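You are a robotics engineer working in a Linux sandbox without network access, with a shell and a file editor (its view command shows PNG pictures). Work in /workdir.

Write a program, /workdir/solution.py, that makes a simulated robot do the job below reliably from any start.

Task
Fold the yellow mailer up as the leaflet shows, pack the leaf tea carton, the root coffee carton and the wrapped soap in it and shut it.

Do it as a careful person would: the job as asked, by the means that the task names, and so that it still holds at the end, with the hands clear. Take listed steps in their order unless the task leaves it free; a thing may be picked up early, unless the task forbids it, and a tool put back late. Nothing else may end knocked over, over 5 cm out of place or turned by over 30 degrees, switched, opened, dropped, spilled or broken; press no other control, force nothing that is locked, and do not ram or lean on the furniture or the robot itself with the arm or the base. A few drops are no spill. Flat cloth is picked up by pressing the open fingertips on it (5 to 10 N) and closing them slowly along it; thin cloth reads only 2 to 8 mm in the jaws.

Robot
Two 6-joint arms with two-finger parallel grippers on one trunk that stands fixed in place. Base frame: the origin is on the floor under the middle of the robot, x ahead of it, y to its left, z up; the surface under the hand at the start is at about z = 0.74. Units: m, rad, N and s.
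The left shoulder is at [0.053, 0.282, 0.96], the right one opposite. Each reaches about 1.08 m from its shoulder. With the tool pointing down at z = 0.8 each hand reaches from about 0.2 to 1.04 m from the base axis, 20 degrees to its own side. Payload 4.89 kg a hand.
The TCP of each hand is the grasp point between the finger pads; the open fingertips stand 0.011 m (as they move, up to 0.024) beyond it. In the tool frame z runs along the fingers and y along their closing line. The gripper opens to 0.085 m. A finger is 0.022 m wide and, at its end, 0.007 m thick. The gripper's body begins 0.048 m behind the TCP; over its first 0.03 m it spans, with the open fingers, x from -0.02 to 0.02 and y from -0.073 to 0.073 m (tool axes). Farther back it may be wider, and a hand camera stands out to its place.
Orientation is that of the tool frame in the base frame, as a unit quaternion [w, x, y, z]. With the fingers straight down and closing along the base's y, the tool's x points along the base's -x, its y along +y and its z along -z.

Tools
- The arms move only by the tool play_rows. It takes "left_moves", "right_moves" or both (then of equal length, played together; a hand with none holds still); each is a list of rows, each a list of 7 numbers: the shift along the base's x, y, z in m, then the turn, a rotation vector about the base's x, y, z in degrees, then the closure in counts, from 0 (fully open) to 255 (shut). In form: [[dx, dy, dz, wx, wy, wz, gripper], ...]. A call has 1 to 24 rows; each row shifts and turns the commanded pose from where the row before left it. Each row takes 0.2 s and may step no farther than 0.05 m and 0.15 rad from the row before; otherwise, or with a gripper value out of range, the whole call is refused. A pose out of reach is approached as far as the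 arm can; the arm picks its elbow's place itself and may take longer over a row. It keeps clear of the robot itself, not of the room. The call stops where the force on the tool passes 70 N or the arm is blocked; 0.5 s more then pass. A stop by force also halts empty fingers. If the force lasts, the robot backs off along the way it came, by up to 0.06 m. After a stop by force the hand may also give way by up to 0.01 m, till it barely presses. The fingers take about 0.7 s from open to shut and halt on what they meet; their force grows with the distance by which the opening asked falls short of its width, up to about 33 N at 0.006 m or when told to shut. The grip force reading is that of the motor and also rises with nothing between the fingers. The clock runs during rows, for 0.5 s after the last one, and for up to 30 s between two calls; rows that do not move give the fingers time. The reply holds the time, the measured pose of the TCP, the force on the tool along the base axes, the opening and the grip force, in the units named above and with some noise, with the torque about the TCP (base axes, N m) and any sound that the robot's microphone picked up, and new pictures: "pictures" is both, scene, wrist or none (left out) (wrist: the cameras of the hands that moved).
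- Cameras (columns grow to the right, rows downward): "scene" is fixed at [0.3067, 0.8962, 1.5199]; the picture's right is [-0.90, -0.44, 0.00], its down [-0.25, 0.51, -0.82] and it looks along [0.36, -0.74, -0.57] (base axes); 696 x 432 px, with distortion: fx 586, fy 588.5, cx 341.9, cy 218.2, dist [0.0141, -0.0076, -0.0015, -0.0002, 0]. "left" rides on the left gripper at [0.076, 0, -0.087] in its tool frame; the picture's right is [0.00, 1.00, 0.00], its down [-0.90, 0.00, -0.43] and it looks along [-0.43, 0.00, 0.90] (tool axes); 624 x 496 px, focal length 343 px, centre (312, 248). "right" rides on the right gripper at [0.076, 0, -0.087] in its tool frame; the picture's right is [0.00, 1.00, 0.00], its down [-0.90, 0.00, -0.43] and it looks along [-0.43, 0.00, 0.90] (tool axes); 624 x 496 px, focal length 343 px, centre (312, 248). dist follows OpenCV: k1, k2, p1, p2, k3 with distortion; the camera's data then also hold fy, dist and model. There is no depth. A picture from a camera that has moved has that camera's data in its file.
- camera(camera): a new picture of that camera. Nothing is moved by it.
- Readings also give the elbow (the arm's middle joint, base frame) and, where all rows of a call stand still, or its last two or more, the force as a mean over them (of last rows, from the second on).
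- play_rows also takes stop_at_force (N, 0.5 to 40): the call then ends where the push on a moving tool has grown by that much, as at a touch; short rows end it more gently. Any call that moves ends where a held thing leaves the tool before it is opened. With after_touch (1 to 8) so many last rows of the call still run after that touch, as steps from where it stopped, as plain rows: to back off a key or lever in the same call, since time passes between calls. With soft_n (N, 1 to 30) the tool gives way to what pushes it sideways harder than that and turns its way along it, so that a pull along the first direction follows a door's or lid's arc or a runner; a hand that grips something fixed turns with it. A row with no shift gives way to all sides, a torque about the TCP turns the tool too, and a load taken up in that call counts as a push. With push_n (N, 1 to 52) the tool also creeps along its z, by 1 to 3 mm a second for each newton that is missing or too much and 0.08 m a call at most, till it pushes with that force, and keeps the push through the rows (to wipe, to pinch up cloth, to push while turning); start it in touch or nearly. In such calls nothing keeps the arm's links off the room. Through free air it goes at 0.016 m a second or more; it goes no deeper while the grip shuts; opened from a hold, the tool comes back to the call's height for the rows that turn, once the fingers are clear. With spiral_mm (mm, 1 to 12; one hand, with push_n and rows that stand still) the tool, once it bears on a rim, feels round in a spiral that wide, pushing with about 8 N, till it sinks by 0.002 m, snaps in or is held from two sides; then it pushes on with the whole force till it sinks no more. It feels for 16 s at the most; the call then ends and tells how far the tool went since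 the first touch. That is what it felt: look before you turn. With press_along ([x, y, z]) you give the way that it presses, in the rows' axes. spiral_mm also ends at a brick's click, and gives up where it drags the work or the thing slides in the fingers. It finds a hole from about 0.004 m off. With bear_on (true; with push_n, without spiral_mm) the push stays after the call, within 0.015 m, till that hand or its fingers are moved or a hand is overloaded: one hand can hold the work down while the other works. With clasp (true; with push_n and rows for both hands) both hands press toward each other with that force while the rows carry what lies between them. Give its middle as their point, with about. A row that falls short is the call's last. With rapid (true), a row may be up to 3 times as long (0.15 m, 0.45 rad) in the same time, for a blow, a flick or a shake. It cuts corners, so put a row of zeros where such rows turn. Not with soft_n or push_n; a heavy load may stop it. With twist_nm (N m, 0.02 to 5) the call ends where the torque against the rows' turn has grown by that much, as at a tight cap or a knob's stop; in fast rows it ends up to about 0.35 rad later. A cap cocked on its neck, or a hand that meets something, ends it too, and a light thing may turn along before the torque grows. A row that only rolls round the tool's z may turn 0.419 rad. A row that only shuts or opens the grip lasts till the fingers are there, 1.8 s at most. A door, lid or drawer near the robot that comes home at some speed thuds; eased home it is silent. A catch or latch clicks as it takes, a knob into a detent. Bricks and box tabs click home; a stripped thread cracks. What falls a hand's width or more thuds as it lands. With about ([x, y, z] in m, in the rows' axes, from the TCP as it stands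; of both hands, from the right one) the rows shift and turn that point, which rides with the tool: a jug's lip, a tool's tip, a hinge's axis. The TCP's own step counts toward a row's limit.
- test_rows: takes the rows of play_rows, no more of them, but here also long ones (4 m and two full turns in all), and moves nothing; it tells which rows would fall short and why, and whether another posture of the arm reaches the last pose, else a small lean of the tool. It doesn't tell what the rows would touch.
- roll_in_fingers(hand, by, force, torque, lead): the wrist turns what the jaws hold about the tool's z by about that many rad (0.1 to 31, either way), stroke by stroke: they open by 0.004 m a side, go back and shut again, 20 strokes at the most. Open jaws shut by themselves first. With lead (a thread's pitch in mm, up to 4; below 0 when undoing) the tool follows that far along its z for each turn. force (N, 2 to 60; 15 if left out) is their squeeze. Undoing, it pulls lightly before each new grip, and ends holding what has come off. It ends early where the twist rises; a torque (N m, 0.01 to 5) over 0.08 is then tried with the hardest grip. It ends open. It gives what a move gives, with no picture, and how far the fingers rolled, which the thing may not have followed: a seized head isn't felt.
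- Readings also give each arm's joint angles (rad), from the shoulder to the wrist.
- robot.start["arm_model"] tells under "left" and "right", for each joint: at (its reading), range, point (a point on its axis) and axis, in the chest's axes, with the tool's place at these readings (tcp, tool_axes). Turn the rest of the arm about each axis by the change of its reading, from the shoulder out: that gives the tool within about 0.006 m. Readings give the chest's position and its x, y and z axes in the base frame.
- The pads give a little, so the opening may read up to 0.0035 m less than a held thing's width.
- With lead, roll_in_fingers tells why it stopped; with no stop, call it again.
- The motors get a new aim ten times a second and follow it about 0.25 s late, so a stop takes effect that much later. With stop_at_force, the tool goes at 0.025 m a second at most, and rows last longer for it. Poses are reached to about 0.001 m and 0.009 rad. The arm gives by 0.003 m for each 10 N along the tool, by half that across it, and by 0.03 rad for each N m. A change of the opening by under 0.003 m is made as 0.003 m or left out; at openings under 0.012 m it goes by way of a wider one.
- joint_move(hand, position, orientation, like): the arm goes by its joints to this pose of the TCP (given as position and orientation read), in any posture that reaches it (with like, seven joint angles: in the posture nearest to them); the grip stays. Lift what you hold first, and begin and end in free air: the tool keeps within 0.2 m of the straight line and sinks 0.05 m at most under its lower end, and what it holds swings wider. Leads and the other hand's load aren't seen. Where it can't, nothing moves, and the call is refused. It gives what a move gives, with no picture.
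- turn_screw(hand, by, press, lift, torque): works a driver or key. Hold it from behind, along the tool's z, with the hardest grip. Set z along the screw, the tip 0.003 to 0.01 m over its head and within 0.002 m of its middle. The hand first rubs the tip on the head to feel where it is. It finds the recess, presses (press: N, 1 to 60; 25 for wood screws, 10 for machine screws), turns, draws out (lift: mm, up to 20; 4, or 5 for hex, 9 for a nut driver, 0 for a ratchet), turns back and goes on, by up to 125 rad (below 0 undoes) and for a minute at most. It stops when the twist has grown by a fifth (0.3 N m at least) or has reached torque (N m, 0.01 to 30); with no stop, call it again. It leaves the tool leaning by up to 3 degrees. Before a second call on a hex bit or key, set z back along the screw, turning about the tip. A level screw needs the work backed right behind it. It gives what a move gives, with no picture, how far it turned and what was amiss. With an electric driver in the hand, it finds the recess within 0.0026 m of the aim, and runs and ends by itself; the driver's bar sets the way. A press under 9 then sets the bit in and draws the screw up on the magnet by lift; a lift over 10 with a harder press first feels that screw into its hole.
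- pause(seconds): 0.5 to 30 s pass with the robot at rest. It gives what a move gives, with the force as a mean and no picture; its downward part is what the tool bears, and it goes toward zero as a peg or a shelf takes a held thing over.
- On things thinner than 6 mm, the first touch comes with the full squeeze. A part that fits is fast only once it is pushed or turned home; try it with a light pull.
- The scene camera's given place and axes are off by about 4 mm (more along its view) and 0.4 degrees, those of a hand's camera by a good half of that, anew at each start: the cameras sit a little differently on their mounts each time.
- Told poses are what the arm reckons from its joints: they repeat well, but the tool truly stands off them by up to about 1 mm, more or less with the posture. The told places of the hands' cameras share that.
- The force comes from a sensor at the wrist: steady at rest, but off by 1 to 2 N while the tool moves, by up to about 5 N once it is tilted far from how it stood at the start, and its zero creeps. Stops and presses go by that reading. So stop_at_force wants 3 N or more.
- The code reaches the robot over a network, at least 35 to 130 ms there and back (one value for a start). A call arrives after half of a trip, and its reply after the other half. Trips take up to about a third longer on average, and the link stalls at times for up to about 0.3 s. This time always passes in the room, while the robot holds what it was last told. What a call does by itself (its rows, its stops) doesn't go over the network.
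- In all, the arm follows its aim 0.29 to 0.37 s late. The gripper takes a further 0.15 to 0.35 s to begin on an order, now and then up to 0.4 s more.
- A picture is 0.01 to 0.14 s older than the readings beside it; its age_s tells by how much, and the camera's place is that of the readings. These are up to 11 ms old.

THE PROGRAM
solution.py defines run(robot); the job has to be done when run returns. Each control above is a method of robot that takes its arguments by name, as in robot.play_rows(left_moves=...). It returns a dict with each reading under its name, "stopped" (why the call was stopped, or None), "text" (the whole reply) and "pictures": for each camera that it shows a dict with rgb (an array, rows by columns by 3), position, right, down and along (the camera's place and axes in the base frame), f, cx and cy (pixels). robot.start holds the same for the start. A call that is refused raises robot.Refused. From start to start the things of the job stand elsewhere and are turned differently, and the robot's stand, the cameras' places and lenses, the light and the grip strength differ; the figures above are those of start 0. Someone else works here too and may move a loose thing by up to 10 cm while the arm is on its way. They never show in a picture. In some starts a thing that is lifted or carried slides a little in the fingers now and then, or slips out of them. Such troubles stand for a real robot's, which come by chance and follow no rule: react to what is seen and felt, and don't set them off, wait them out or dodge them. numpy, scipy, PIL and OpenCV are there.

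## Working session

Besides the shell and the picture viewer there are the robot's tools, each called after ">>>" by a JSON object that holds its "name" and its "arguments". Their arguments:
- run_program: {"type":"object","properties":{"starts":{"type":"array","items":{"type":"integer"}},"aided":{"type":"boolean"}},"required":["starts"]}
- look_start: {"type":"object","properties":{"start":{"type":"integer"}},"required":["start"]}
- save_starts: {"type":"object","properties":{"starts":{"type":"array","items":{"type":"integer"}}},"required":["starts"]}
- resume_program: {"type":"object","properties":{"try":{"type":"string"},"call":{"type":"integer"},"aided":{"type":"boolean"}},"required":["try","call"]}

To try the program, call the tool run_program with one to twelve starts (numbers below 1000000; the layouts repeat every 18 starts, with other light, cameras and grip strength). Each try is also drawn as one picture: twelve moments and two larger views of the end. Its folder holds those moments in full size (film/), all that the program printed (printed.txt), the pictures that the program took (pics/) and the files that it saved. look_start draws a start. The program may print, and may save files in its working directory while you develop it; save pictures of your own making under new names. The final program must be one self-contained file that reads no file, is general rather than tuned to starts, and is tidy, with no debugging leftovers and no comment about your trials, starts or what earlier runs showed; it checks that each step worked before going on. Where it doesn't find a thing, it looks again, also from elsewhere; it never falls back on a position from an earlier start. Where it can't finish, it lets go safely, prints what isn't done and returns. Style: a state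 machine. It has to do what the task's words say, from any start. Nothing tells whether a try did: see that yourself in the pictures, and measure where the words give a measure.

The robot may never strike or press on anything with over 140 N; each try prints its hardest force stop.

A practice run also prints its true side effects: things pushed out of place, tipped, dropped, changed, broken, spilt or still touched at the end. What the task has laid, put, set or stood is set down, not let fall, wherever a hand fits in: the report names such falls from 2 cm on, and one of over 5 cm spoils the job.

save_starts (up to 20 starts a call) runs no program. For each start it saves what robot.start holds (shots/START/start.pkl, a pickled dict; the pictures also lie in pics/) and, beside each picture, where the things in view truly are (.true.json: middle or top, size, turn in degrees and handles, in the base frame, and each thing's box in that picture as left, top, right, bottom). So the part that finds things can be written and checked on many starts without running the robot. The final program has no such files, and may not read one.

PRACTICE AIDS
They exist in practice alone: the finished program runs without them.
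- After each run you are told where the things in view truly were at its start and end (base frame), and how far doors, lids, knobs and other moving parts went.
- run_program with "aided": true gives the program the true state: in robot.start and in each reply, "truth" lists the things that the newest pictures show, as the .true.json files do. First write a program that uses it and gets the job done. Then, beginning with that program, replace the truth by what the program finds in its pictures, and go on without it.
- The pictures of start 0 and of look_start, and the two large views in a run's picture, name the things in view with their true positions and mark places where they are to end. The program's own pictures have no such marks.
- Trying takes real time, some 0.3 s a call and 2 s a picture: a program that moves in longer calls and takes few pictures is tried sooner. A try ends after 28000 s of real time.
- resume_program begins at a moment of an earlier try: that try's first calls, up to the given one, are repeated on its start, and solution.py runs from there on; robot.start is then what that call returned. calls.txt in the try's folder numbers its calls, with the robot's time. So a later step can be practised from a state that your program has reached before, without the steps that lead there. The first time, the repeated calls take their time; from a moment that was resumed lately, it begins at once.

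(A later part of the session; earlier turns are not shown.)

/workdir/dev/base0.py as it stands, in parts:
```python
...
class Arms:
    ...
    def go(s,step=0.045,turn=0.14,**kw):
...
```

View /workdir/tmp/leaf.png

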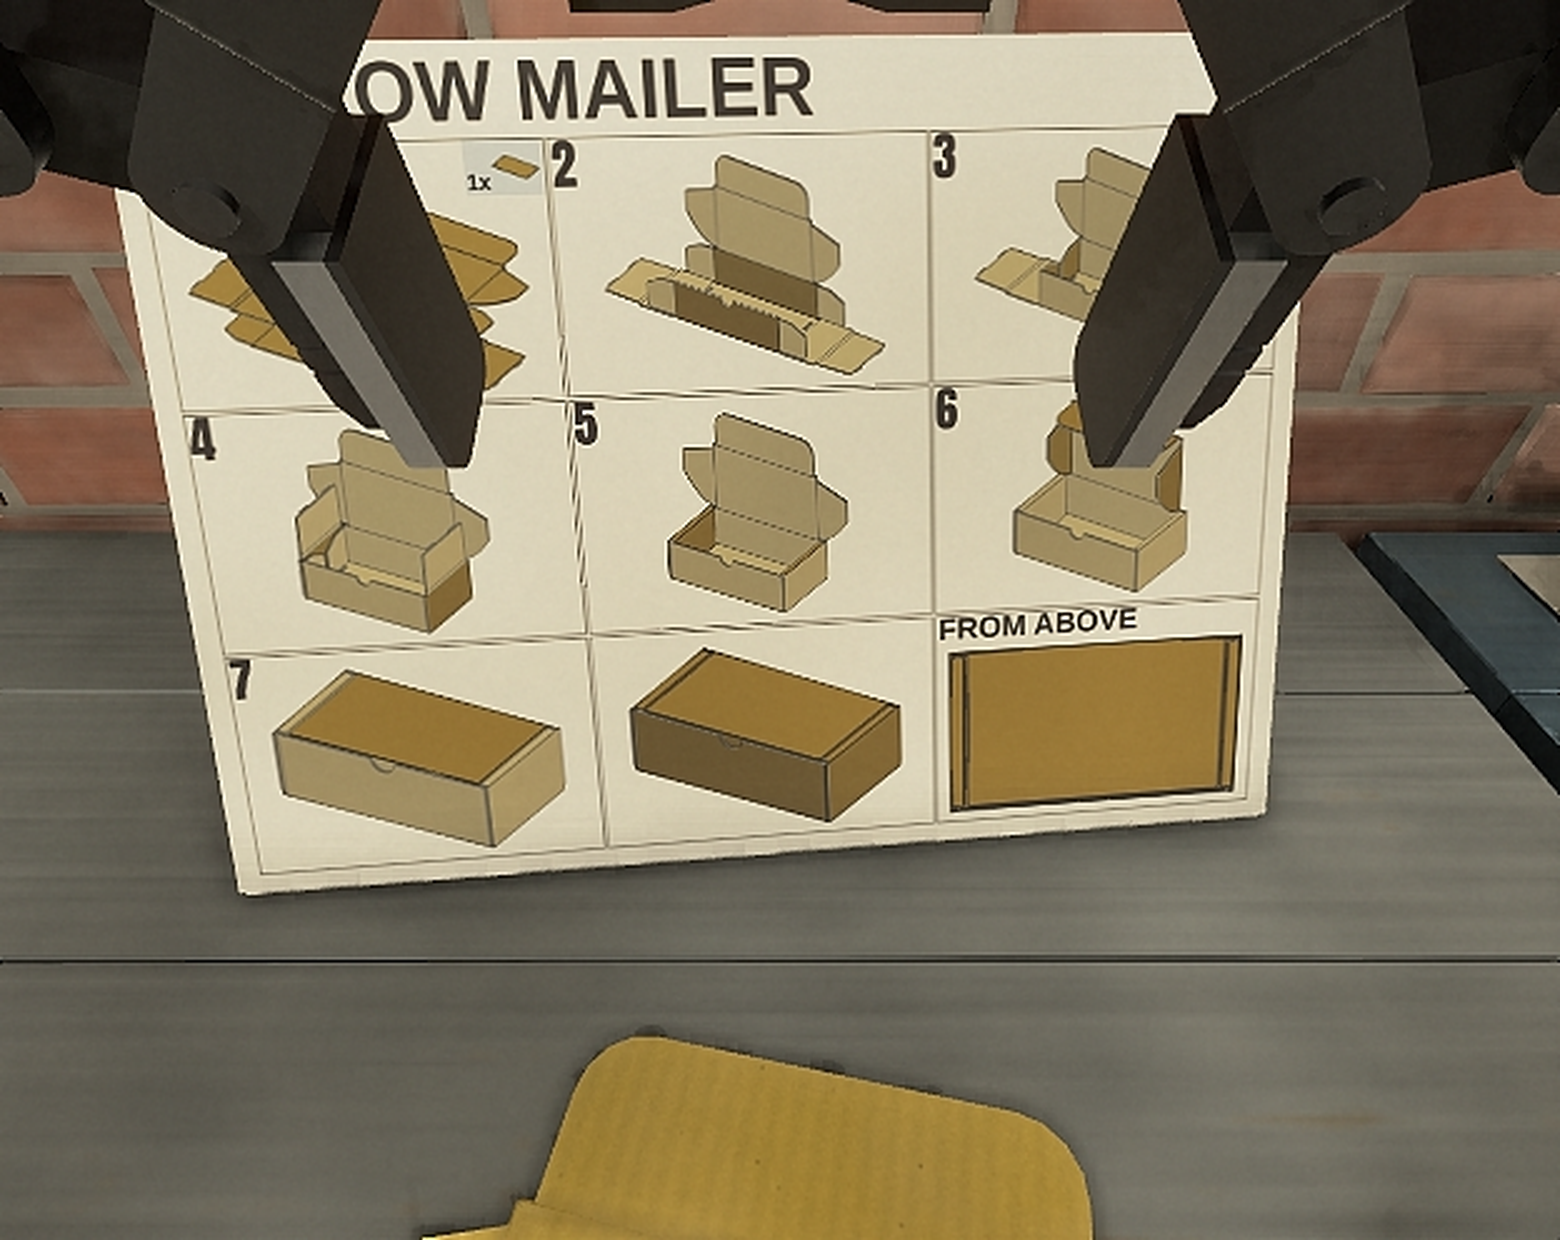

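```bash
cd /workdir
cat > dev/kin.py <<'EOF'
import numpy as np, pickle
from scipy.spatial.transform import Rotation as Rot
DOWN = np.diag([-1.,1.,-1.])
def rot(axis,deg): return Rot.from_rotvec(np.radians(deg)*np.array(axis,float)/np.linalg.norm(axis)).as_matrix()
def rodr(a,t):
    K=np.array([[0,-a[2],a[1]],[a[2],0,-a[0]],[-a[1],a[0],0]])
    return np.eye(3)+np.sin(t)*K+(1-np.cos(t))*K@K
class Kin:
    def __init__(s,start,h):
        m=start['arm_model'][h]; J=[0,1,3,4,5,6]
        s.at=np.array(m['at'])[J]; s.rng=np.array(m['range'])[J]
        c=np.array(start['chest position'])
        s.pt=np.array(m['point'])[J]+c; s.ax=np.array(m['axis'])[J]; s.ax/=np.linalg.norm(s.ax,axis=1)[:,None]
        s.tcp=np.array(m['tcp'])+c; s.R0=np.array(m['tool_axes']).T
    def fk(s,q):
        R=np.eye(3); t=np.zeros(3); P=[];A=[]
        for i in range(6):
            P.append(R@s.pt[i]+t); A.append(R@s.ax[i])
            Ri=rodr(s.ax[i],q[i]-s.at[i]); ti=s.pt[i]-Ri@s.pt[i]
            t=R@ti+t; R=R@Ri
        return R@s.tcp+t,R@s.R0,np.array(P),np.array(A)
    def ik(s,p,R,q0=None,it=60):
        q=(s.at if q0 is None else q0).copy()
        for k in range(it):
            pp,RR,P,A=s.fk(q)
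            e=np.r_[p-pp,0.3*Rot.from_matrix(R@RR.T).as_rotvec()]
            if np.linalg.norm(e)<2e-5: break
            J=np.vstack([np.cross(A,pp-P).T,0.3*A.T])
            dq=J.T@np.linalg.solve(J@J.T+1e-4*np.eye(6),e)
            dq*=min(1,0.3/np.abs(dq).max())
            q=np.clip(q+dq,s.rng[:,0],s.rng[:,1])
        return q,np.linalg.norm(e)
if __name__=='__main__':
    st=pickle.load(open('shots/0/start.pkl','rb'))
    K=Kin(st,'right')
    for tilt in (-45,-25,0,25,45):
        for z in (0.77,0.9,1.05):
            for y in (-0.2,0,0.2):
                xs=[x for x in np.arange(0.5,1.2,0.01) if K.ik(np.array([x,y,z]),rot([0,1,0],tilt)@DOWN)[1]<1e-3]
                print(tilt,z,y,round(max(xs),2) if xs else None,end=' | ')
            print()
EOF
python3 dev/kin.py
```

```text
-45 0.77 -0.2 1.09 | -45 0.77 0 1.02 | -45 0.77 0.2 0.88 | 
-45 0.9 -0.2 1.1 | -45 0.9 0 1.02 | -45 0.9 0.2 0.88 | 
-45 1.05 -0.2 1.07 | -45 1.05 0 1.0 | -45 1.05 0.2 0.85 | 
-25 0.77 -0.2 1.05 | -25 0.77 0 0.97 | -25 0.77 0.2 0.84 | 
-25 0.9 -0.2 1.04 | -25 0.9 0 0.96 | -25 0.9 0.2 0.82 | 
-25 1.05 -0.2 1.0 | -25 1.05 0 0.92 | -25 1.05 0.2 0.77 | 
0 0.77 -0.2 0.95 | 0 0.77 0 0.88 | 0 0.77 0.2 0.74 | 
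0 0.9 -0.2 0.93 | 0 0.9 0 0.86 | 0 0.9 0.2 0.72 | 
0 1.05 -0.2 0.88 | 0 1.05 0 0.8 | 0 1.05 0.2 0.65 | 
25 0.77 -0.2 0.84 | 25 0.77 0 0.77 | 25 0.77 0.2 0.63 | 
25 0.9 -0.2 0.82 | 25 0.9 0 0.74 | 25 0.9 0.2 0.6 | 
25 1.05 -0.2 0.76 | 25 1.05 0 0.68 | 25 1.05 0.2 0.53 | 
45 0.77 -0.2 0.75 | 45 0.77 0 0.68 | 45 0.77 0.2 0.54 | 
45 0.9 -0.2 0.73 | 45 0.9 0 0.66 | 45 0.9 0.2 0.52 | 
45 1.05 -0.2 0.68 | 45 1.05 0 0.6 | 45 1.05 0.2 None | 
```

```bash
cd /workdir && cat dev/base0.py > solution.py; cat >> solution.py <<'EOF'
def run(robot):
    A=Arms(robot)
    r=A.go(left=([0.6,0.45,1.05],DOWN,0),right=([0.70,0.0,1.1],DOWN,0),pictures='wrist')
    out=[r]
    for p,t in (([0.87,-0.04,0.92],0),([0.72,-0.14,0.84],10),([0.66,-0.09,0.83],10),([0.82,-0.12,0.83],5),([0.66,0.02,0.83],10),([0.73,0.13,0.84],5)):
        r=A.go(right=(p,rot([0,1,0],t)@DOWN,0),pictures='wrist'); out.append(r)
    r=A.go(right=([0.6,-0.1,1.0],DOWN,255))
    r=A.go(left=([0.6,0.06,1.0],rot([1,0,0],-70)@rot([0,0,1],-90)@DOWN,0),pictures='both'); out.append(r)
    r=A.go(right=([0.6,-0.1,1.0],rot([0,0,1],90)@DOWN,255),left=(A.p['left'],A.R['left'],0),pictures='wrist'); out.append(r)
    r=A.go(right=([0.6,-0.1,1.0],rot([0,0,1],90)@DOWN,0),left=(A.p['left'],A.R['left'],0),pictures='wrist'); out.append(r)
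    r=A.go(right=([0.6,-0.1,1.0],rot([0,0,1],90)@DOWN,128),left=(A.p['left'],A.R['left'],0),pictures='wrist'); out.append(r)
    print(r['text'])
    pickle.dump(out,open('out.pkl','wb'))
EOF
```

```text
(no output)
```

>>> {"name": "run_program", "arguments": {"starts": [0], "aided": true}}

```text
start 0: the program ran to its end; ended at 26 s after 12 calls; force stops 0; side effects: none; picture: runs/003_start0/film.png
truly, at the start (base frame, m): yellow mailer middle [0.706, -0.007, 0.741], turned -101.0 degrees; leaf tea carton middle [0.751, 0.276, 0.75], turned 69.0 degrees; yellow mailer inside top [0.71, -0.007, 0.743], turned -101.0 degrees; root coffee carton middle [0.77, -0.295, 0.75], turned -79.0 degrees; wrapped soap middle [0.885, -0.233, 0.749], turned 38.0 degrees; yellow mailer right inner wall middle [0.667, -0.199, 0.741], turned to 0.0 degrees (shut 90.0, open 0.0); yellow mailer left inner wall middle [0.745, 0.186, 0.741], turned to 0.0 degrees (shut 90.0, open 0.0); yellow mailer left front ear middle [0.648, 0.126, 0.741], turned to -0.0 degrees (shut 90.0, open 0.0); yellow mailer left wall top middle [0.739, 0.153, 0.741], turned to 0.0 degrees (shut 90.0, open 0.0); yellow mailer right wall top middle [0.674, -0.166, 0.741], turned to 0.0 degrees (shut 90.0, open 0.0); crank knob middle [0.722, -0.475, 0.754], turned -90.0 degrees; yellow mailer left outer wall middle [0.732, 0.12, 0.741], turned to -0.0 degrees (shut 90.0, open 0.0); yellow mailer right outer wall middle [0.68, -0.133, 0.741], turned to -0.0 degrees (shut 90.0, open 0.0); yellow mailer right front ear middle [0.601, -0.106, 0.741], turned to -0.0 degrees (shut 90.0, open 0.0); yellow mailer right back ear middle [0.764, -0.139, 0.741], turned to 0.0 degrees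 (shut 90.0, open 0.0); mill drawer middle [0.703, -0.555, 0.758], turned -90.0 degrees
truly, at the end (base frame, m): yellow mailer middle [0.706, -0.007, 0.741], turned -101.0 degrees; leaf tea carton middle [0.751, 0.276, 0.75], turned 69.0 degrees; yellow mailer inside top [0.71, -0.007, 0.743], turned -101.0 degrees; root coffee carton middle [0.77, -0.295, 0.75], turned -79.0 degrees; wrapped soap middle [0.885, -0.233, 0.749], turned 38.0 degrees; yellow mailer right front ear middle [0.601, -0.106, 0.741], turned to -0.0 degrees (shut 90.0, open 0.0); yellow mailer front wall middle [0.624, 0.01, 0.741], turned to -0.0 degrees (shut 90.0, open 0.0); yellow mailer left front ear middle [0.648, 0.126, 0.741], turned to -0.0 degrees (shut 90.0, open 0.0); yellow mailer right outer wall middle [0.68, -0.133, 0.741], turned to -0.0 degrees (shut 90.0, open 0.0); yellow mailer right wall top middle [0.674, -0.166, 0.741], turned to 0.0 degrees (shut 90.0, open 0.0); yellow mailer right inner wall middle [0.667, -0.199, 0.741], turned to 0.0 degrees (shut 90.0, open 0.0); yellow mailer left outer wall middle [0.732, 0.12, 0.741], turned to -0.0 degrees (shut 90.0, open 0.0); yellow mailer left wall top middle [0.739, 0.153, 0.741], turned to 0.0 degrees (shut 90.0, open 0.0); yellow mailer right back ear middle [0.764, -0.139, 0.741], turned to 0.0 degrees (shut 90.0, open 0.0); yellow mailer left inner wall middle [0.745, 0.186, 0.741], turned to 0.0 degrees (shut 90.0, open 0.0); yellow mailer back wall middle [0.789, -0.023, 0.741], turned to -0.0 degrees (shut 90.0, open 0.0)
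truly, parts that move: yellow mailer right inner wall turns from 90 (shut) to 0 (open) degrees: 0 at the start, 0 to 0 on the way, 0 at the end; yellow mailer left inner wall turns from 90 (shut) to 0 (open) degrees: 0 at the start, 0 to 0 on the way, 0 at the end; yellow mailer left front ear turns from 90 (shut) to 0 (open) degrees: -0 at the start, -0 to -0 on the way, -0 at the end; yellow mailer left wall top turns from 90 (shut) to 0 (open) degrees: 0 at the start, 0 to 0 on the way, 0 at the end; yellow mailer right wall top turns from 90 (shut) to 0 (open) degrees: 0 at the start, 0 to 0 on the way, 0 at the end; yellow mailer left outer wall turns from 90 (shut) to 0 (open) degrees: -0 at the start, -0 to -0 on the way, -0 at the end; yellow mailer right outer wall turns from 90 (shut) to 0 (open) degrees: -0 at the start, -0 to -0 on the way, -0 at the end; yellow mailer right front ear turns from 90 (shut) to 0 (open) degrees: -0 at the start, -0 to -0 on the way, -0 at the end
clock: 25.5
left_position: [0.6002, 0.0599, 0.9998]
left_orientation: [0.407, 0.578, 0.581, -0.404]
left_force: [-0.3, -0.3, -1.6]
left_mean force: [-0.24, -0.32, -1.73]
left_torque: [-0.28, -0.08, -0.02]
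left_width: 0.0853
left_gripper_force: 0.0
left_joint angles: [-0.002, 0.379, 0.0, 1.962, 2.346, 0.349, -1.566]
left_elbow: [0.217, 0.4129, 1.355]
right_position: [0.599, -0.0999, 1.0003]
right_orientation: [-0.001, -0.707, 0.708, 0.0]
right_force: [0.5, -0.4, -0.4]
right_mean force: [0.57, -0.45, -0.38]
right_torque: [0.05, 0.07, 0.01]
right_width: 0.0428
right_gripper_force: 0.0
right_joint angles: [0.321, 0.333, 0.0, 1.545, 1.878, 1.571, -1.248]
right_elbow: [0.1901, -0.3688, 1.362]
left joints allow a turn about the tool's z of: [1.396, -4.538]
right joints allow a turn about the tool's z of: [4.189, -1.745]
chest position: [0.0001, 0.0, 0.9598]
chest axes: [[1.0, 0.0, 0.0], [0.0, 1.0, 0.0], [0.0, 0.0, 1.0]]
```

```bash
cd /workdir && cat > dev/rect.py <<'EOF'
import numpy as np, cv2, pickle
def project(pic,P):
    d=P-np.asarray(pic['position'])
    z=d@np.asarray(pic['along']); x=d@np.asarray(pic['right'])/z; y=d@np.asarray(pic['down'])/z
    if 'dist' in pic:
        k1,k2,p1,p2,k3=pic['dist']; r2=x*x+y*y; f=1+k1*r2+k2*r2**2+k3*r2**3
        x,y=x*f+2*p1*x*y+p2*(r2+2*x*x),y*f+p1*(r2+2*y*y)+2*p2*x*y
    return np.stack([pic['f']*x+pic['cx'],pic.get('fy',pic['f'])*y+pic['cy']],-1)
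def rectify(pic,c,th,Xr,Yr,res,z=0.743,grid=True):
    X=np.arange(Xr[1],Xr[0],-res); Y=np.arange(Yr[1],Yr[0],-res)
    XX,YY=np.meshgrid(X,Y,indexing='ij'); cs,sn=np.cos(th),np.sin(th)
    P=np.stack([c[0]+cs*XX-sn*YY,c[1]+sn*XX+cs*YY,z+0*XX],-1)
    uv=project(pic,P).astype(np.float32)
    im=cv2.remap(np.ascontiguousarray(pic['rgb'][:,:,::-1]),uv[...,0],uv[...,1],cv2.INTER_CUBIC)
    if grid:
        for x in range(-300,300,20):
            r=int(round((Xr[1]-x/1000)/res)); cv2.line(im,(0,r),(12,r),(0,0,255),1); cv2.putText(im,str(x),(14,r+4),0,0.4,(0,0,255))
            for y in range(-300,300,20):
                cc=int(round((Yr[1]-y/1000)/res)); cv2.circle(im,(cc,r),1,(255,0,0),-1)
        for y in range(-300,300,20):
            cc=int(round((Yr[1]-y/1000)/res)); cv2.line(im,(cc,0),(cc,12),(0,0,255),1); cv2.putText(im,str(y),(cc-12,24),0,0.4,(0,0,255))
    return im
EOF
python3 -c "
import sys; sys.path.insert(0,'dev')
from rect import *
out=pickle.load(open('runs/003_start0/out.pkl','rb'))
T={}
for r in out:
    for t in r['truth']: T[t['name']]=t
a=np.array(T['yellow mailer left inner wall']['handles'][0]);b=np.array(T['yellow mailer right inner wall']['handles'][0])
c=(a+b)/2; th=np.arctan2(*(a-b)[1::-1])-np.pi/2; print(c,np.degrees(th))
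R=np.array([[np.cos(th),-np.sin(th),0],[np.sin(th),np.cos(th),0],[0,0,1]])
for n,t in T.items():
    if 'pivot' in t: print(n[14:],*[(k,np.round((np.array(t[k]).ravel()[:3]-c)@R*1000,1)[:2].tolist()) for k in ('centre','pivot','handles') if k in t],np.round(np.array(t['axis'])@R,1),t['shut_open'])
cv2.imwrite('tmp/a.png',rectify(out[0]['pictures']['right'],c,th,(-0.14,0.31),(-0.25,0.25),0.0004))
cv2.imwrite('tmp/b.png',np.hstack([out[i]['pictures']['left']['rgb'][:,:,::-1] for i in (7,8,9)]))
"
```

```text
[ 0.7065 -0.007   0.741 ] -11.490026383200554
front wall ('centre', [-84.2, 0.2]) ('pivot', [-54.6, 0.1]) [0. 1. 0.] [90.0, 0.0]
back wall ('centre', [84.0, 0.8]) ('pivot', [53.4, 0.7]) [-0. -1.  0.] [90.0, 0.0]
left outer wall ('centre', [-0.3, 129.5]) ('pivot', [-0.2, 98.9]) [ 1. -0.  0.] [90.0, 0.0]
right outer wall ('centre', [-0.9, -128.8]) ('pivot', [0.0, -98.0]) [-1.  0.  0.] [90.0, 0.0]
left front ear ('centre', [-83.8, 118.7]) ('pivot', [-86.1, 94.7]) ('handles', [-79.4, 136.9]) [ 1. -0.  0.] [90.0, 0.0]
right front ear ('centre', [-83.7, -118.0]) ('pivot', [-85.3, -94.9]) ('handles', [-79.9, -136.7]) [-1.  0.  0.] [90.0, 0.0]
left back ear ('centre', [82.5, 118.8]) ('pivot', [85.3, 94.9]) ('handles', [78.7, 137.4]) [ 1. -0.  0.] [90.0, 0.0]
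right back ear ('centre', [82.6, -117.9]) ('pivot', [85.1, -94.9]) ('handles', [79.2, -136.0]) [-1.  0.  0.] [90.0, 0.0]
left wall top ('centre', [-0.0, 163.3]) ('pivot', [-0.4, 160.1]) [ 1. -0.  0.] [90.0, 0.0]
right wall top ('centre', [-0.2, -162.3]) ('pivot', [-0.8, -159.3]) [-1.  0.  0.] [90.0, 0.0]
lid ('centre', [166.8, 0.2]) ('pivot', [114.6, 0.9]) [-0. -1.  0.] [90.0, 0.0]
tuck flap ('centre', [246.4, 0.1]) ('pivot', [218.8, 0.6]) ('handles', [265.6, 0.9]) [-0. -1.  0.] [90.0, 0.0]
right lid wing ('centre', [167.5, -108.8]) ('pivot', [165.1, -86.9]) ('handles', [178.0, -130.2]) [-1.  0.  0.] [90.0, 0.0]
left lid wing ('centre', [167.0, 109.5]) ('pivot', [165.3, 87.7]) ('handles', [178.0, 131.1]) [ 1. -0.  0.] [90.0, 0.0]
right inner wall ('centre', [-0.5, -196.0]) ('pivot', [-0.6, -165.4]) ('handles', [-0.0, -218.4]) [-1.  0.  0.] [90.0, 0.0]
left inner wall ('centre', [-0.7, 196.8]) ('pivot', [-0.6, 166.2]) ('handles', [0.0, 218.4]) [ 1. -0.  0.] [90.0, 0.0]
```

View /workdir/tmp/a.png

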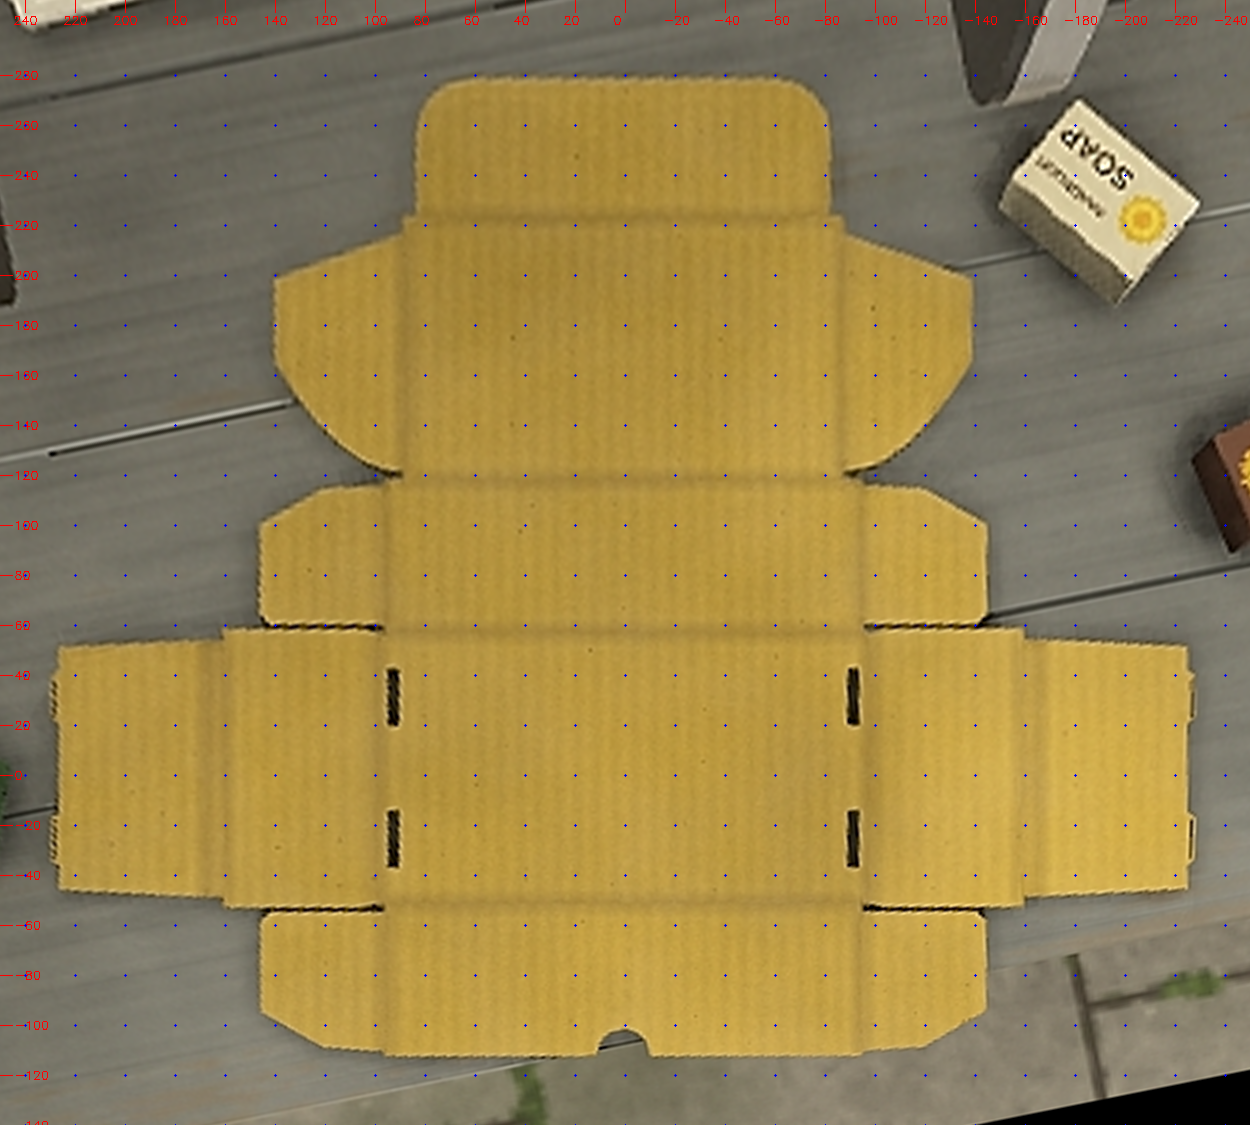

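View /workdir/tmp/b.png

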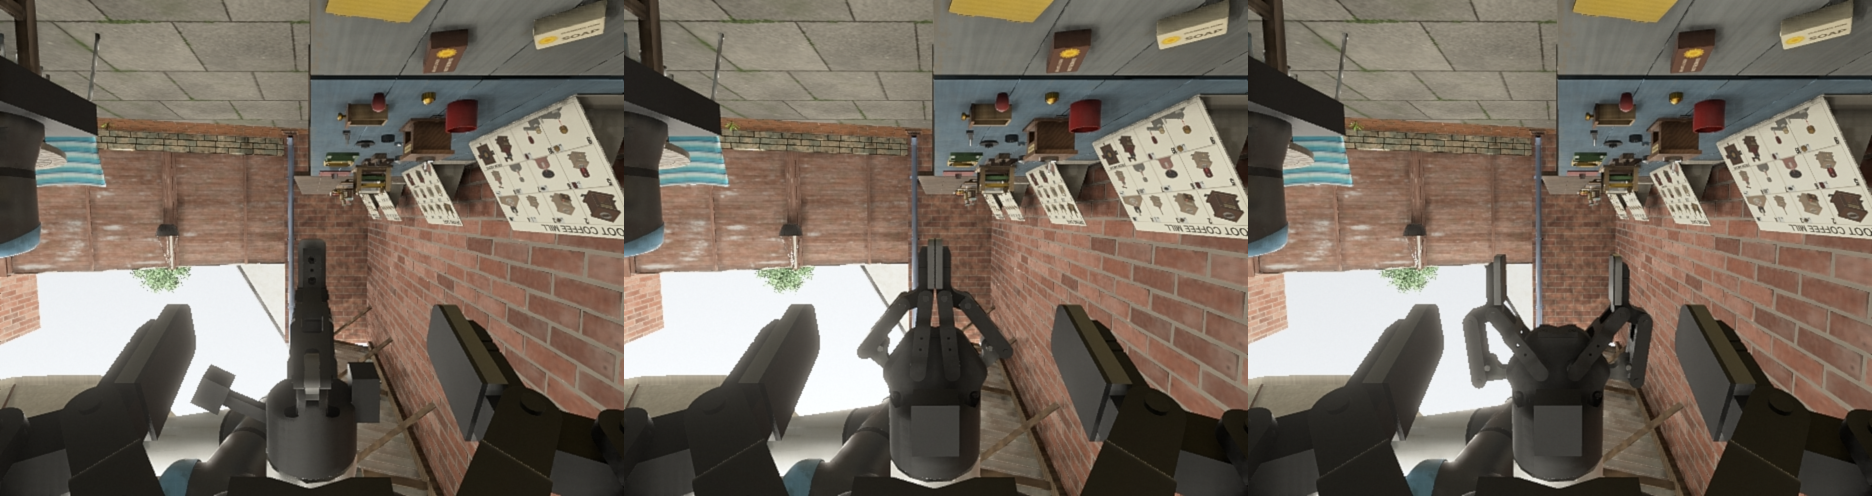

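```bash
cd /workdir
python3 -c "
import sys; sys.path.insert(0,'dev')
from rect import *
from scipy.spatial.transform import Rotation as Rot
out=pickle.load(open('runs/003_start0/out.pkl','rb'))
ims=[]
for i,ax in ((7,0),(8,1),(10,1),(9,1)):
    r=out[i]; q=r['right_orientation']; R=Rot.from_quat([q[1],q[2],q[3],q[0]]).as_matrix(); p=np.array(r['right_position'])
    res=0.0004; w=0.1 if ax==0 else 0.08
    Z=np.arange(-0.15,0.04,res); U=np.arange(-w,w,res)
    ZZ,UU=np.meshgrid(Z,U,indexing='ij')
    P=p+ZZ[...,None]*R[:,2]+UU[...,None]*R[:,ax]
    pic=r['pictures']['left']
    uv=project(pic,P).astype(np.float32)
    im=cv2.remap(np.ascontiguousarray(pic['rgb'][:,:,::-1]),uv[...,0],uv[...,1],cv2.INTER_CUBIC)
    im=(255*(im/255.)**0.55).astype(np.uint8)
    for z in range(-140,40,10):
        rr=int((z/1000+0.15)/res); cv2.putText(im,str(z),(0,rr+4),0,0.35,(0,0,255))
        for u in range(-100,100,10): cv2.circle(im,(int((u/1000+w)/res),rr),1,(0,255,255) if u%50 else (0,0,255),-1)
    ims.append(im)
cv2.imwrite('tmp/b.png',np.hstack(ims))
"
```

```text
(no output)
```

View /workdir/tmp/b.png

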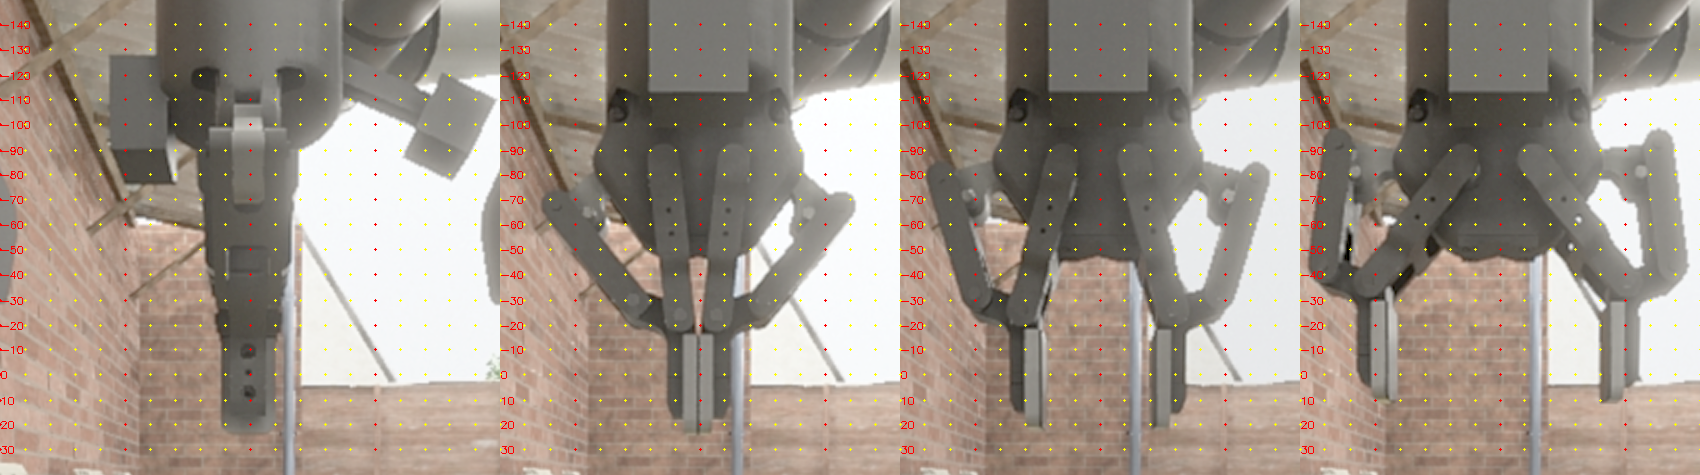

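```bash
cd /workdir
cat > dev/base1.py <<'EOF'
import numpy as np, cv2, json, pickle, time
from scipy.spatial.transform import Rotation as Rot
DOWN = np.diag([-1.,1.,-1.])
HANDS=('left','right')
def rot(axis,deg): return Rot.from_rotvec(np.radians(deg)*np.array(axis,float)/np.linalg.norm(axis)).as_matrix()
def rx(a): return rot([1,0,0],a)
def ry(a): return rot([0,1,0],a)
def rz(a): return rot([0,0,1],a)
def q2R(q): return Rot.from_quat([q[1],q[2],q[3],q[0]]).as_matrix()
def tipz(w): return 10.7+57*np.sqrt(1-((w/2-5.2)/57)**2)-43.1
def counts(w): return int(np.clip(round(255*(1-w/85.3)),0,255))
def sind(a): return np.sin(np.radians(a))
def cosd(a): return np.cos(np.radians(a))
class Arms:
    """poses: (tip xyz in mm in box frame, R in box frame, opening mm)"""
    def __init__(s,robot):
        s.robot=robot; s.last=robot.start; s.p={}; s.R={}; s.T={}; s.n=0
        s.w={h:s.last[h+'_width']*1000 for h in HANDS}
        for h in HANDS:
            s.sync(h)
            if s.w[h]<4: s.w[h]=0
        s.note(s.last)
    def sync(s,h):
        s.p[h]=np.array(s.last[h+'_position']); s.R[h]=q2R(s.last[h+'_orientation'])
    def note(s,r):
        s.last=r
        for t in r.get('truth') or []: s.T[t['name'].replace('yellow mailer ','')]=t
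    def frame(s,c=None,th=None):
        if c is None:
            t=s.T['yellow mailer']; c=t['centre']; th=t['yaw']+90
        s.c=np.array([c[0],c[1],0.74]); s.B=rz(th)
    def world(s,pose):
        t,R,w=pose; R=s.B@R
        return s.c+s.B@np.array(t,float)/1000-R[:,2]*tipz(w)/1000,R,w
    def tip(s,h):
        R=q2R(s.last[h+'_orientation'])
        return s.B.T@(np.array(s.last[h+'_position'])+R[:,2]*tipz(s.last[h+'_width']*1000)/1000-s.c)*1000
    def cmd(s,h):
        return (s.B.T@(s.p[h]+s.R[h][:,2]*tipz(s.w[h])/1000-s.c)*1000,s.B.T@s.R[h],s.w[h])
    def rel(s,h,d,w=None):
        t,R,w0=s.cmd(h); return (t+np.array(d),R,w0 if w is None else w)
    def force(s,h): return s.B.T@np.array(s.last[h+'_force'])
    def go(s,step=45,turn=0.14,tag='',**kw):
        tg={h:kw.pop(h) for h in HANDS if h in kw}
        tg={h:(v if isinstance(v,list) else [v]) for h,v in tg.items()}
        rows={h:[] for h in tg}; track={h:[] for h in tg}
        cur={h:(s.p[h],s.R[h],s.w[h]) for h in tg}; curb={h:s.cmd(h) for h in tg}
        for k in range(max(len(v) for v in tg.values())):
            nx={h:tg[h][min(k,len(tg[h])-1)] for h in tg}; n=1
            for h in tg:
                p,R,w=s.world(nx[h]); a=Rot.from_matrix(R@cur[h][1].T).magnitude()
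                n=max(n,int(np.ceil((np.linalg.norm(np.array(nx[h][0])-curb[h][0]))/step-1e-6)),int(np.ceil(a/turn)),int(np.ceil((np.linalg.norm(p-cur[h][0])+0.025*a+(0.013 if w!=cur[h][2] else 0))/0.046)))
            for h in tg:
                t0,R0,w0=curb[h]; t1,R1,w1=nx[h]; rv=Rot.from_matrix(R1@R0.T).as_rotvec()
                for i in range(1,n+1):
                    f=i/n; p,R,w=s.world((t0+(np.array(t1)-t0)*f,Rot.from_rotvec(rv*f).as_matrix()@R0,w0+(w1-w0)*f))
                    rows[h].append([float(x) for x in list(p-cur[h][0])+list(np.degrees(Rot.from_matrix(R@cur[h][1].T).as_rotvec()))]+[counts(w)])
                    cur[h]=(p,R,w)
                curb[h]=(np.array(t1,float),R1,w1)
        n=len(next(iter(rows.values()))); bad=False
        for i in range(0,n,24):
            k=dict(kw)
            if i+24<n: k.pop('pictures',None)
            s.note(s.robot.play_rows(**{h+'_moves':rows[h][i:i+24] for h in rows},**k)); s.n+=1
            odd=[l for l in s.last['text'].split('\n') if not (l.startswith(('clock','left_','right_','chest')) or 'joints allow' in l)]
            if odd: print('   !',s.n,odd)
            bad=bool(s.last['stopped']) or 'out of reach' in s.last['text']
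            if bad: break
        for h in tg:
            s.p[h],s.R[h],s.w[h]=cur[h]
            if bad or 'push_n' in kw or 'soft_n' in kw: s.sync(h)
        if tag is not None: s.show(tag)
        return s.last
    def show(s,tag=''):
        print(f'{s.n:3d} {tag:10s}',*[f"{h[0].upper()} {np.round(s.tip(h),1).tolist()} F{np.round(s.force(h),1).tolist()} w{s.last[h+'_width']*1000:.1f}" for h in HANDS])
        if s.last.get('pictures'): s.angles()
    def angles(s,rs=None):
        ab=lambda n:''.join(w[0] for w in n.split()[2:]).upper()
        T={t['name']:t for r in (rs or [s.last]) for t in r.get('truth') or []}
        m=T.get('yellow mailer')
        print('      ',(m['centre'],m['yaw'],m['tilt']) if m else '',' '.join(f"{ab(n)}={t['now']:.0f}" for n,t in sorted(T.items()) if 'now' in t and n.startswith('yellow')))
    def look(s,*cams):
        rs=[]
        for c in cams or ('scene','left','right'):
            r=s.robot.camera(camera=c); rs.append(r)
            for t in r.get('truth') or []: s.T[t['name'].replace('yellow mailer ','')]=t
        s.angles(rs); return rs
EOF
cat dev/base1.py > solution.py; cat >> solution.py <<'EOF'
def run(robot):
    A=Arms(robot); A.frame([0.7064,-0.0066],-11.45)
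    RL=rx(-35)@DOWN
    RR=rx(15)@DOWN
    A.go(left=([30,70,60],RL,0),right=([-140,-20,100],RR,0))
    A.go(left=([30,70,12],RL,0))
    A.go(left=([30,70,0],RL,0),step=2,stop_at_force=5,tag='touch')
    A.go(left=A.rel('left',[0,0,-2]),tag='press')
    RR=DOWN
    # right finger: pad's narrow side leads (x half width 11)
    A.go(right=([-131,-50,30],RR,0))
    A.go(right=([-131,-50,0.7],RR,0),tag='down')
    for x in (-127,-126,-125,-124):
        A.go(right=([x,-50,0.7],RR,0),tag='in')
    def arc(a,r=59): return ([-54-r*cosd(a)-11,-50,0.7+r*sind(a)],RR,0)
    A.go(right=[arc(a) for a in range(2,16,2)],tag='arc14',pictures='wrist')
    A.go(right=[arc(a) for a in range(16,42,4)],tag='arc40',pictures='wrist')
    A.go(right=([-54-1.5-11,-50,35],RR,0),step=5,tag='90',pictures='wrist')
    A.go(right=([-54-60-11,-50,45],RR,0),step=10,tag='rel',pictures='wrist')
    A.note(robot.pause(seconds=10)); A.look('right')
    print(A.look('scene')[0].keys())
EOF
```

```text
(no output)
```

>>> {"name": "run_program", "arguments": {"starts": [0], "aided": true}}

```text
start 0: the program ran to its end; ended at 31 s after 17 calls; force stops 0; side effects: gift box is still touched; picture: runs/004_start0/film.png
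truly, at the start (base frame, m): yellow mailer middle [0.706, -0.007, 0.741], turned -101.0 degrees; leaf tea carton middle [0.751, 0.276, 0.75], turned 69.0 degrees; yellow mailer inside top [0.71, -0.007, 0.743], turned -101.0 degrees; root coffee carton middle [0.77, -0.295, 0.75], turned -79.0 degrees; wrapped soap middle [0.885, -0.233, 0.749], turned 38.0 degrees; yellow mailer right inner wall middle [0.667, -0.199, 0.741], turned to 0.0 degrees (shut 90.0, open 0.0); yellow mailer left inner wall middle [0.745, 0.186, 0.741], turned to 0.0 degrees (shut 90.0, open 0.0); yellow mailer left front ear middle [0.648, 0.126, 0.741], turned to -0.0 degrees (shut 90.0, open 0.0); yellow mailer left wall top middle [0.739, 0.153, 0.741], turned to 0.0 degrees (shut 90.0, open 0.0); yellow mailer right wall top middle [0.674, -0.166, 0.741], turned to 0.0 degrees (shut 90.0, open 0.0); crank knob middle [0.722, -0.475, 0.754], turned -90.0 degrees; yellow mailer left outer wall middle [0.732, 0.12, 0.741], turned to -0.0 degrees (shut 90.0, open 0.0); yellow mailer right outer wall middle [0.68, -0.133, 0.741], turned to -0.0 degrees (shut 90.0, open 0.0); yellow mailer right front ear middle [0.601, -0.106, 0.741], turned to -0.0 degrees (shut 90.0, open 0.0); yellow mailer right back ear middle [0.764, -0.139, 0.741], turned to 0.0 degrees (shut 90.0, open 0.0); mill drawer middle [0.703, -0.555, 0.758], turned -90.0 degrees
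truly, at the end (base frame, m): yellow mailer middle [0.708, -0.007, 0.741], turned -101.0 degrees; leaf tea carton middle [0.751, 0.276, 0.75], turned 69.0 degrees; yellow mailer inside top [0.711, -0.008, 0.743], turned -101.0 degrees; root coffee carton middle [0.77, -0.295, 0.75], turned -79.0 degrees; wrapped soap middle [0.885, -0.233, 0.749], turned 38.0 degrees; yellow mailer left outer wall middle [0.732, 0.12, 0.742], turned to 0.0 degrees (shut 90.0, open 0.0); yellow mailer left back ear middle [0.811, 0.094, 0.742], turned to 0.0 degrees (shut 90.0, open 0.0); yellow mailer left wall top middle [0.738, 0.153, 0.742], turned to -0.0 degrees (shut 90.0, open 0.0); yellow mailer front wall middle [0.625, 0.009, 0.742], turned to 0.2 degrees (shut 90.0, open 0.0); yellow mailer back wall middle [0.791, -0.023, 0.741], turned to 0.0 degrees (shut 90.0, open 0.0); yellow mailer right front ear middle [0.604, -0.108, 0.742], turned to 0.0 degrees (shut 90.0, open 0.0); yellow mailer left inner wall middle [0.744, 0.186, 0.742], turned to -0.0 degrees (shut 90.0, open 0.0); yellow mailer left front ear middle [0.648, 0.125, 0.742], turned to 0.0 degrees (shut 90.0, open 0.0); yellow mailer left lid wing middle [0.893, 0.069, 0.742], turned to 0.0 degrees (shut 90.0, open 0.0); yellow mailer lid middle [0.872, -0.038, 0.741], turned to 0.0 degrees (shut 90.0, open 0.0); yellow mailer right outer wall middle [0.683, -0.134, 0.741], turned to -0.0 degrees (shut 90.0, open 0.0)
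truly, parts that move: yellow mailer right inner wall turns from 90 (shut) to 0 (open) degrees: 0 at the start, 0 to 0 on the way, 0 at the end; yellow mailer left inner wall turns from 90 (shut) to 0 (open) degrees: 0 at the start, 0 to 0 on the way, -0 at the end; yellow mailer left front ear turns from 90 (shut) to 0 (open) degrees: -0 at the start, -0 to -0 on the way, 0 at the end; yellow mailer left wall top turns from 90 (shut) to 0 (open) degrees: 0 at the start, 0 to 0 on the way, -0 at the end; yellow mailer right wall top turns from 90 (shut) to 0 (open) degrees: 0 at the start, 0 to 0 on the way, 0 at the end; yellow mailer left outer wall turns from 90 (shut) to 0 (open) degrees: -0 at the start, -0 to -0 on the way, 0 at the end; yellow mailer right outer wall turns from 90 (shut) to 0 (open) degrees: -0 at the start, -0 to -0 on the way, -0 at the end; yellow mailer right front ear turns from 90 (shut) to 0 (open) degrees: -0 at the start, -0 to -0 on the way, 0 at the end
  1            L [29.3, 69.7, 59.5] F[0.1, 0.4, -0.6] w0.0 R [-140.0, -19.2, 99.7] F[0.7, 0.0, -0.7] w0.0
  2            L [30.1, 69.9, 12.2] F[-0.1, 0.4, -0.3] w0.0 R [-140.0, -19.7, 100.0] F[0.7, 0.0, -0.7] w0.0
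   ! 3 ["stopped in row 6 (left hand): the force on the tool changed by as much as was asked; the commanded pose now lies on the row's line, as far along as the tool got"]
  3 touch      L [29.6, 70.2, 5.0] F[-0.1, 0.3, 1.0] w0.0 R [-140.1, -19.6, 99.9] F[0.9, -0.0, -0.2] w0.0
  4 press      L [29.6, 70.2, 4.7] F[-1.2, -0.0, 4.1] w0.0 R [-140.1, -19.6, 100.0] F[0.6, 0.2, -0.5] w0.0
  5            L [29.6, 70.2, 4.7] F[-1.3, -1.4, 4.3] w0.0 R [-131.7, -49.6, 30.2] F[0.4, -0.8, 0.2] w0.0
  6 down       L [29.6, 70.2, 4.6] F[-1.5, -0.1, 4.7] w0.0 R [-131.5, -49.5, 0.6] F[0.4, -0.0, 0.2] w0.0
  7 in         L [29.6, 70.2, 4.7] F[-0.8, 0.0, 4.3] w0.0 R [-126.7, -50.0, 1.0] F[0.2, -0.6, -0.1] w0.0
  8 in         L [29.6, 70.2, 4.7] F[-1.0, -0.3, 4.4] w0.0 R [-126.2, -49.5, 0.9] F[0.1, -0.3, 0.3] w0.0
  9 in         L [29.8, 70.3, 4.7] F[-0.2, -0.0, 4.1] w0.0 R [-125.4, -49.8, 1.1] F[-0.9, -0.2, 0.4] w0.0
 10 in         L [30.0, 70.4, 4.7] F[0.3, 0.2, 3.8] w0.0 R [-124.0, -49.9, 0.4] F[-1.9, -0.4, 1.0] w0.0
 11 arc14      L [30.0, 70.4, 4.7] F[0.7, 0.4, 3.8] w0.0 R [-122.0, -49.7, 15.1] F[0.4, -0.2, -0.1] w0.0
       ([0.708, -0.007, 0.741], -101.0, 0) BW=-0 FW=0 LBE=0 LFE=0 LIW=-0 LLW=0 LOW=0 LWT=-0 L=0 RFE=0 ROW=0 RWT=-0
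 12 arc40      L [30.0, 70.4, 4.7] F[0.3, 0.3, 3.9] w0.0 R [-110.1, -50.1, 38.7] F[0.1, -0.5, 0.2] w0.0
       ([0.708, -0.007, 0.741], -101.0, 0) BW=-0 FW=0 LBE=0 LFE=0 LIW=-0 LLW=0 LOW=0 LWT=-0 L=0 RFE=0 ROW=0 RWT=-0
 13 90         L [30.0, 70.4, 4.7] F[0.2, 0.2, 4.2] w0.0 R [-66.3, -49.9, 34.9] F[0.1, -0.4, -0.2] w0.0
       ([0.708, -0.007, 0.741], -101.0, 0) BW=-0 FW=0 LBE=0 LFE=0 LIW=-0 LLW=0 LOW=0 LWT=-0 L=0 RFE=0 ROW=-0 RWT=-0
 14 rel        L [30.0, 70.4, 4.7] F[0.9, 0.4, 3.8] w0.0 R [-125.4, -50.0, 45.0] F[0.8, -0.3, 0.2] w0.0
       ([0.708, -0.007, 0.741], -101.0, 0) BW=-0 FW=0 LBE=0 LFE=0 LIW=-0 LLW=0 LOW=0 LWT=-0 L=0 RFE=0 ROW=-0 RWT=0
       ([0.708, -0.007, 0.741], -101.0, 0) BW=0 FW=0 LBE=0 LFE=0 LIW=-0 LLW=0 LOW=0 LWT=-0 L=0 RFE=0 ROW=-0 RWT=0
       ([0.708, -0.007, 0.741], -101.0, 0) BW=0 FW=0 LBE=0 LFE=0 LIW=-0 LLW=0 LOW=0 LWT=-0 L=0 RFE=0 ROW=-0
dict_keys(['stopped', 'text', 'taken', 'truth', 'pictures'])
```

```bash
cd /workdir && cat dev/base1.py > solution.py; cat >> solution.py <<'EOF'
def run(robot):
    A=Arms(robot); A.frame([0.7064,-0.0066],-11.45)
    RL=rx(-30)@DOWN
    RR=DOWN
    A.go(left=([20,60,60],RL,0),right=([-131,-50,60],RR,0),tag=None)
    A.go(left=([20,60,10],RL,0),right=([-131,-50,10],RR,0),tag=None)
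    A.go(left=([20,60,-6],RL,0),right=([-131,-50,0.5],RR,0),step=3,tag='press')
    for x in (-125,-123.5,-122):
        A.go(right=([x,-50,0.5],RR,0),tag='in')
    def arc(a,r=57): return ([-54-r*cosd(a)-11,-50,0.5+r*sind(a)],RR,0)
    A.go(right=[arc(a) for a in range(1,4,1)],tag='arc3',pictures='wrist')
    A.go(right=[arc(a) for a in range(4,9,1)],tag='arc8',pictures='wrist')
    A.go(right=[arc(a) for a in range(10,22,2)],tag='arc20',pictures='wrist')
    A.go(right=([-54-1.5-11,-50,25],RR,0),step=5,tag='90',pictures='wrist')
    A.go(right=([-54-70-11,-50,25],RR,0),step=10,tag='rel',pictures='wrist')
    A.note(robot.pause(seconds=10)); A.look('right')
EOF
```

```text
(no output)
```

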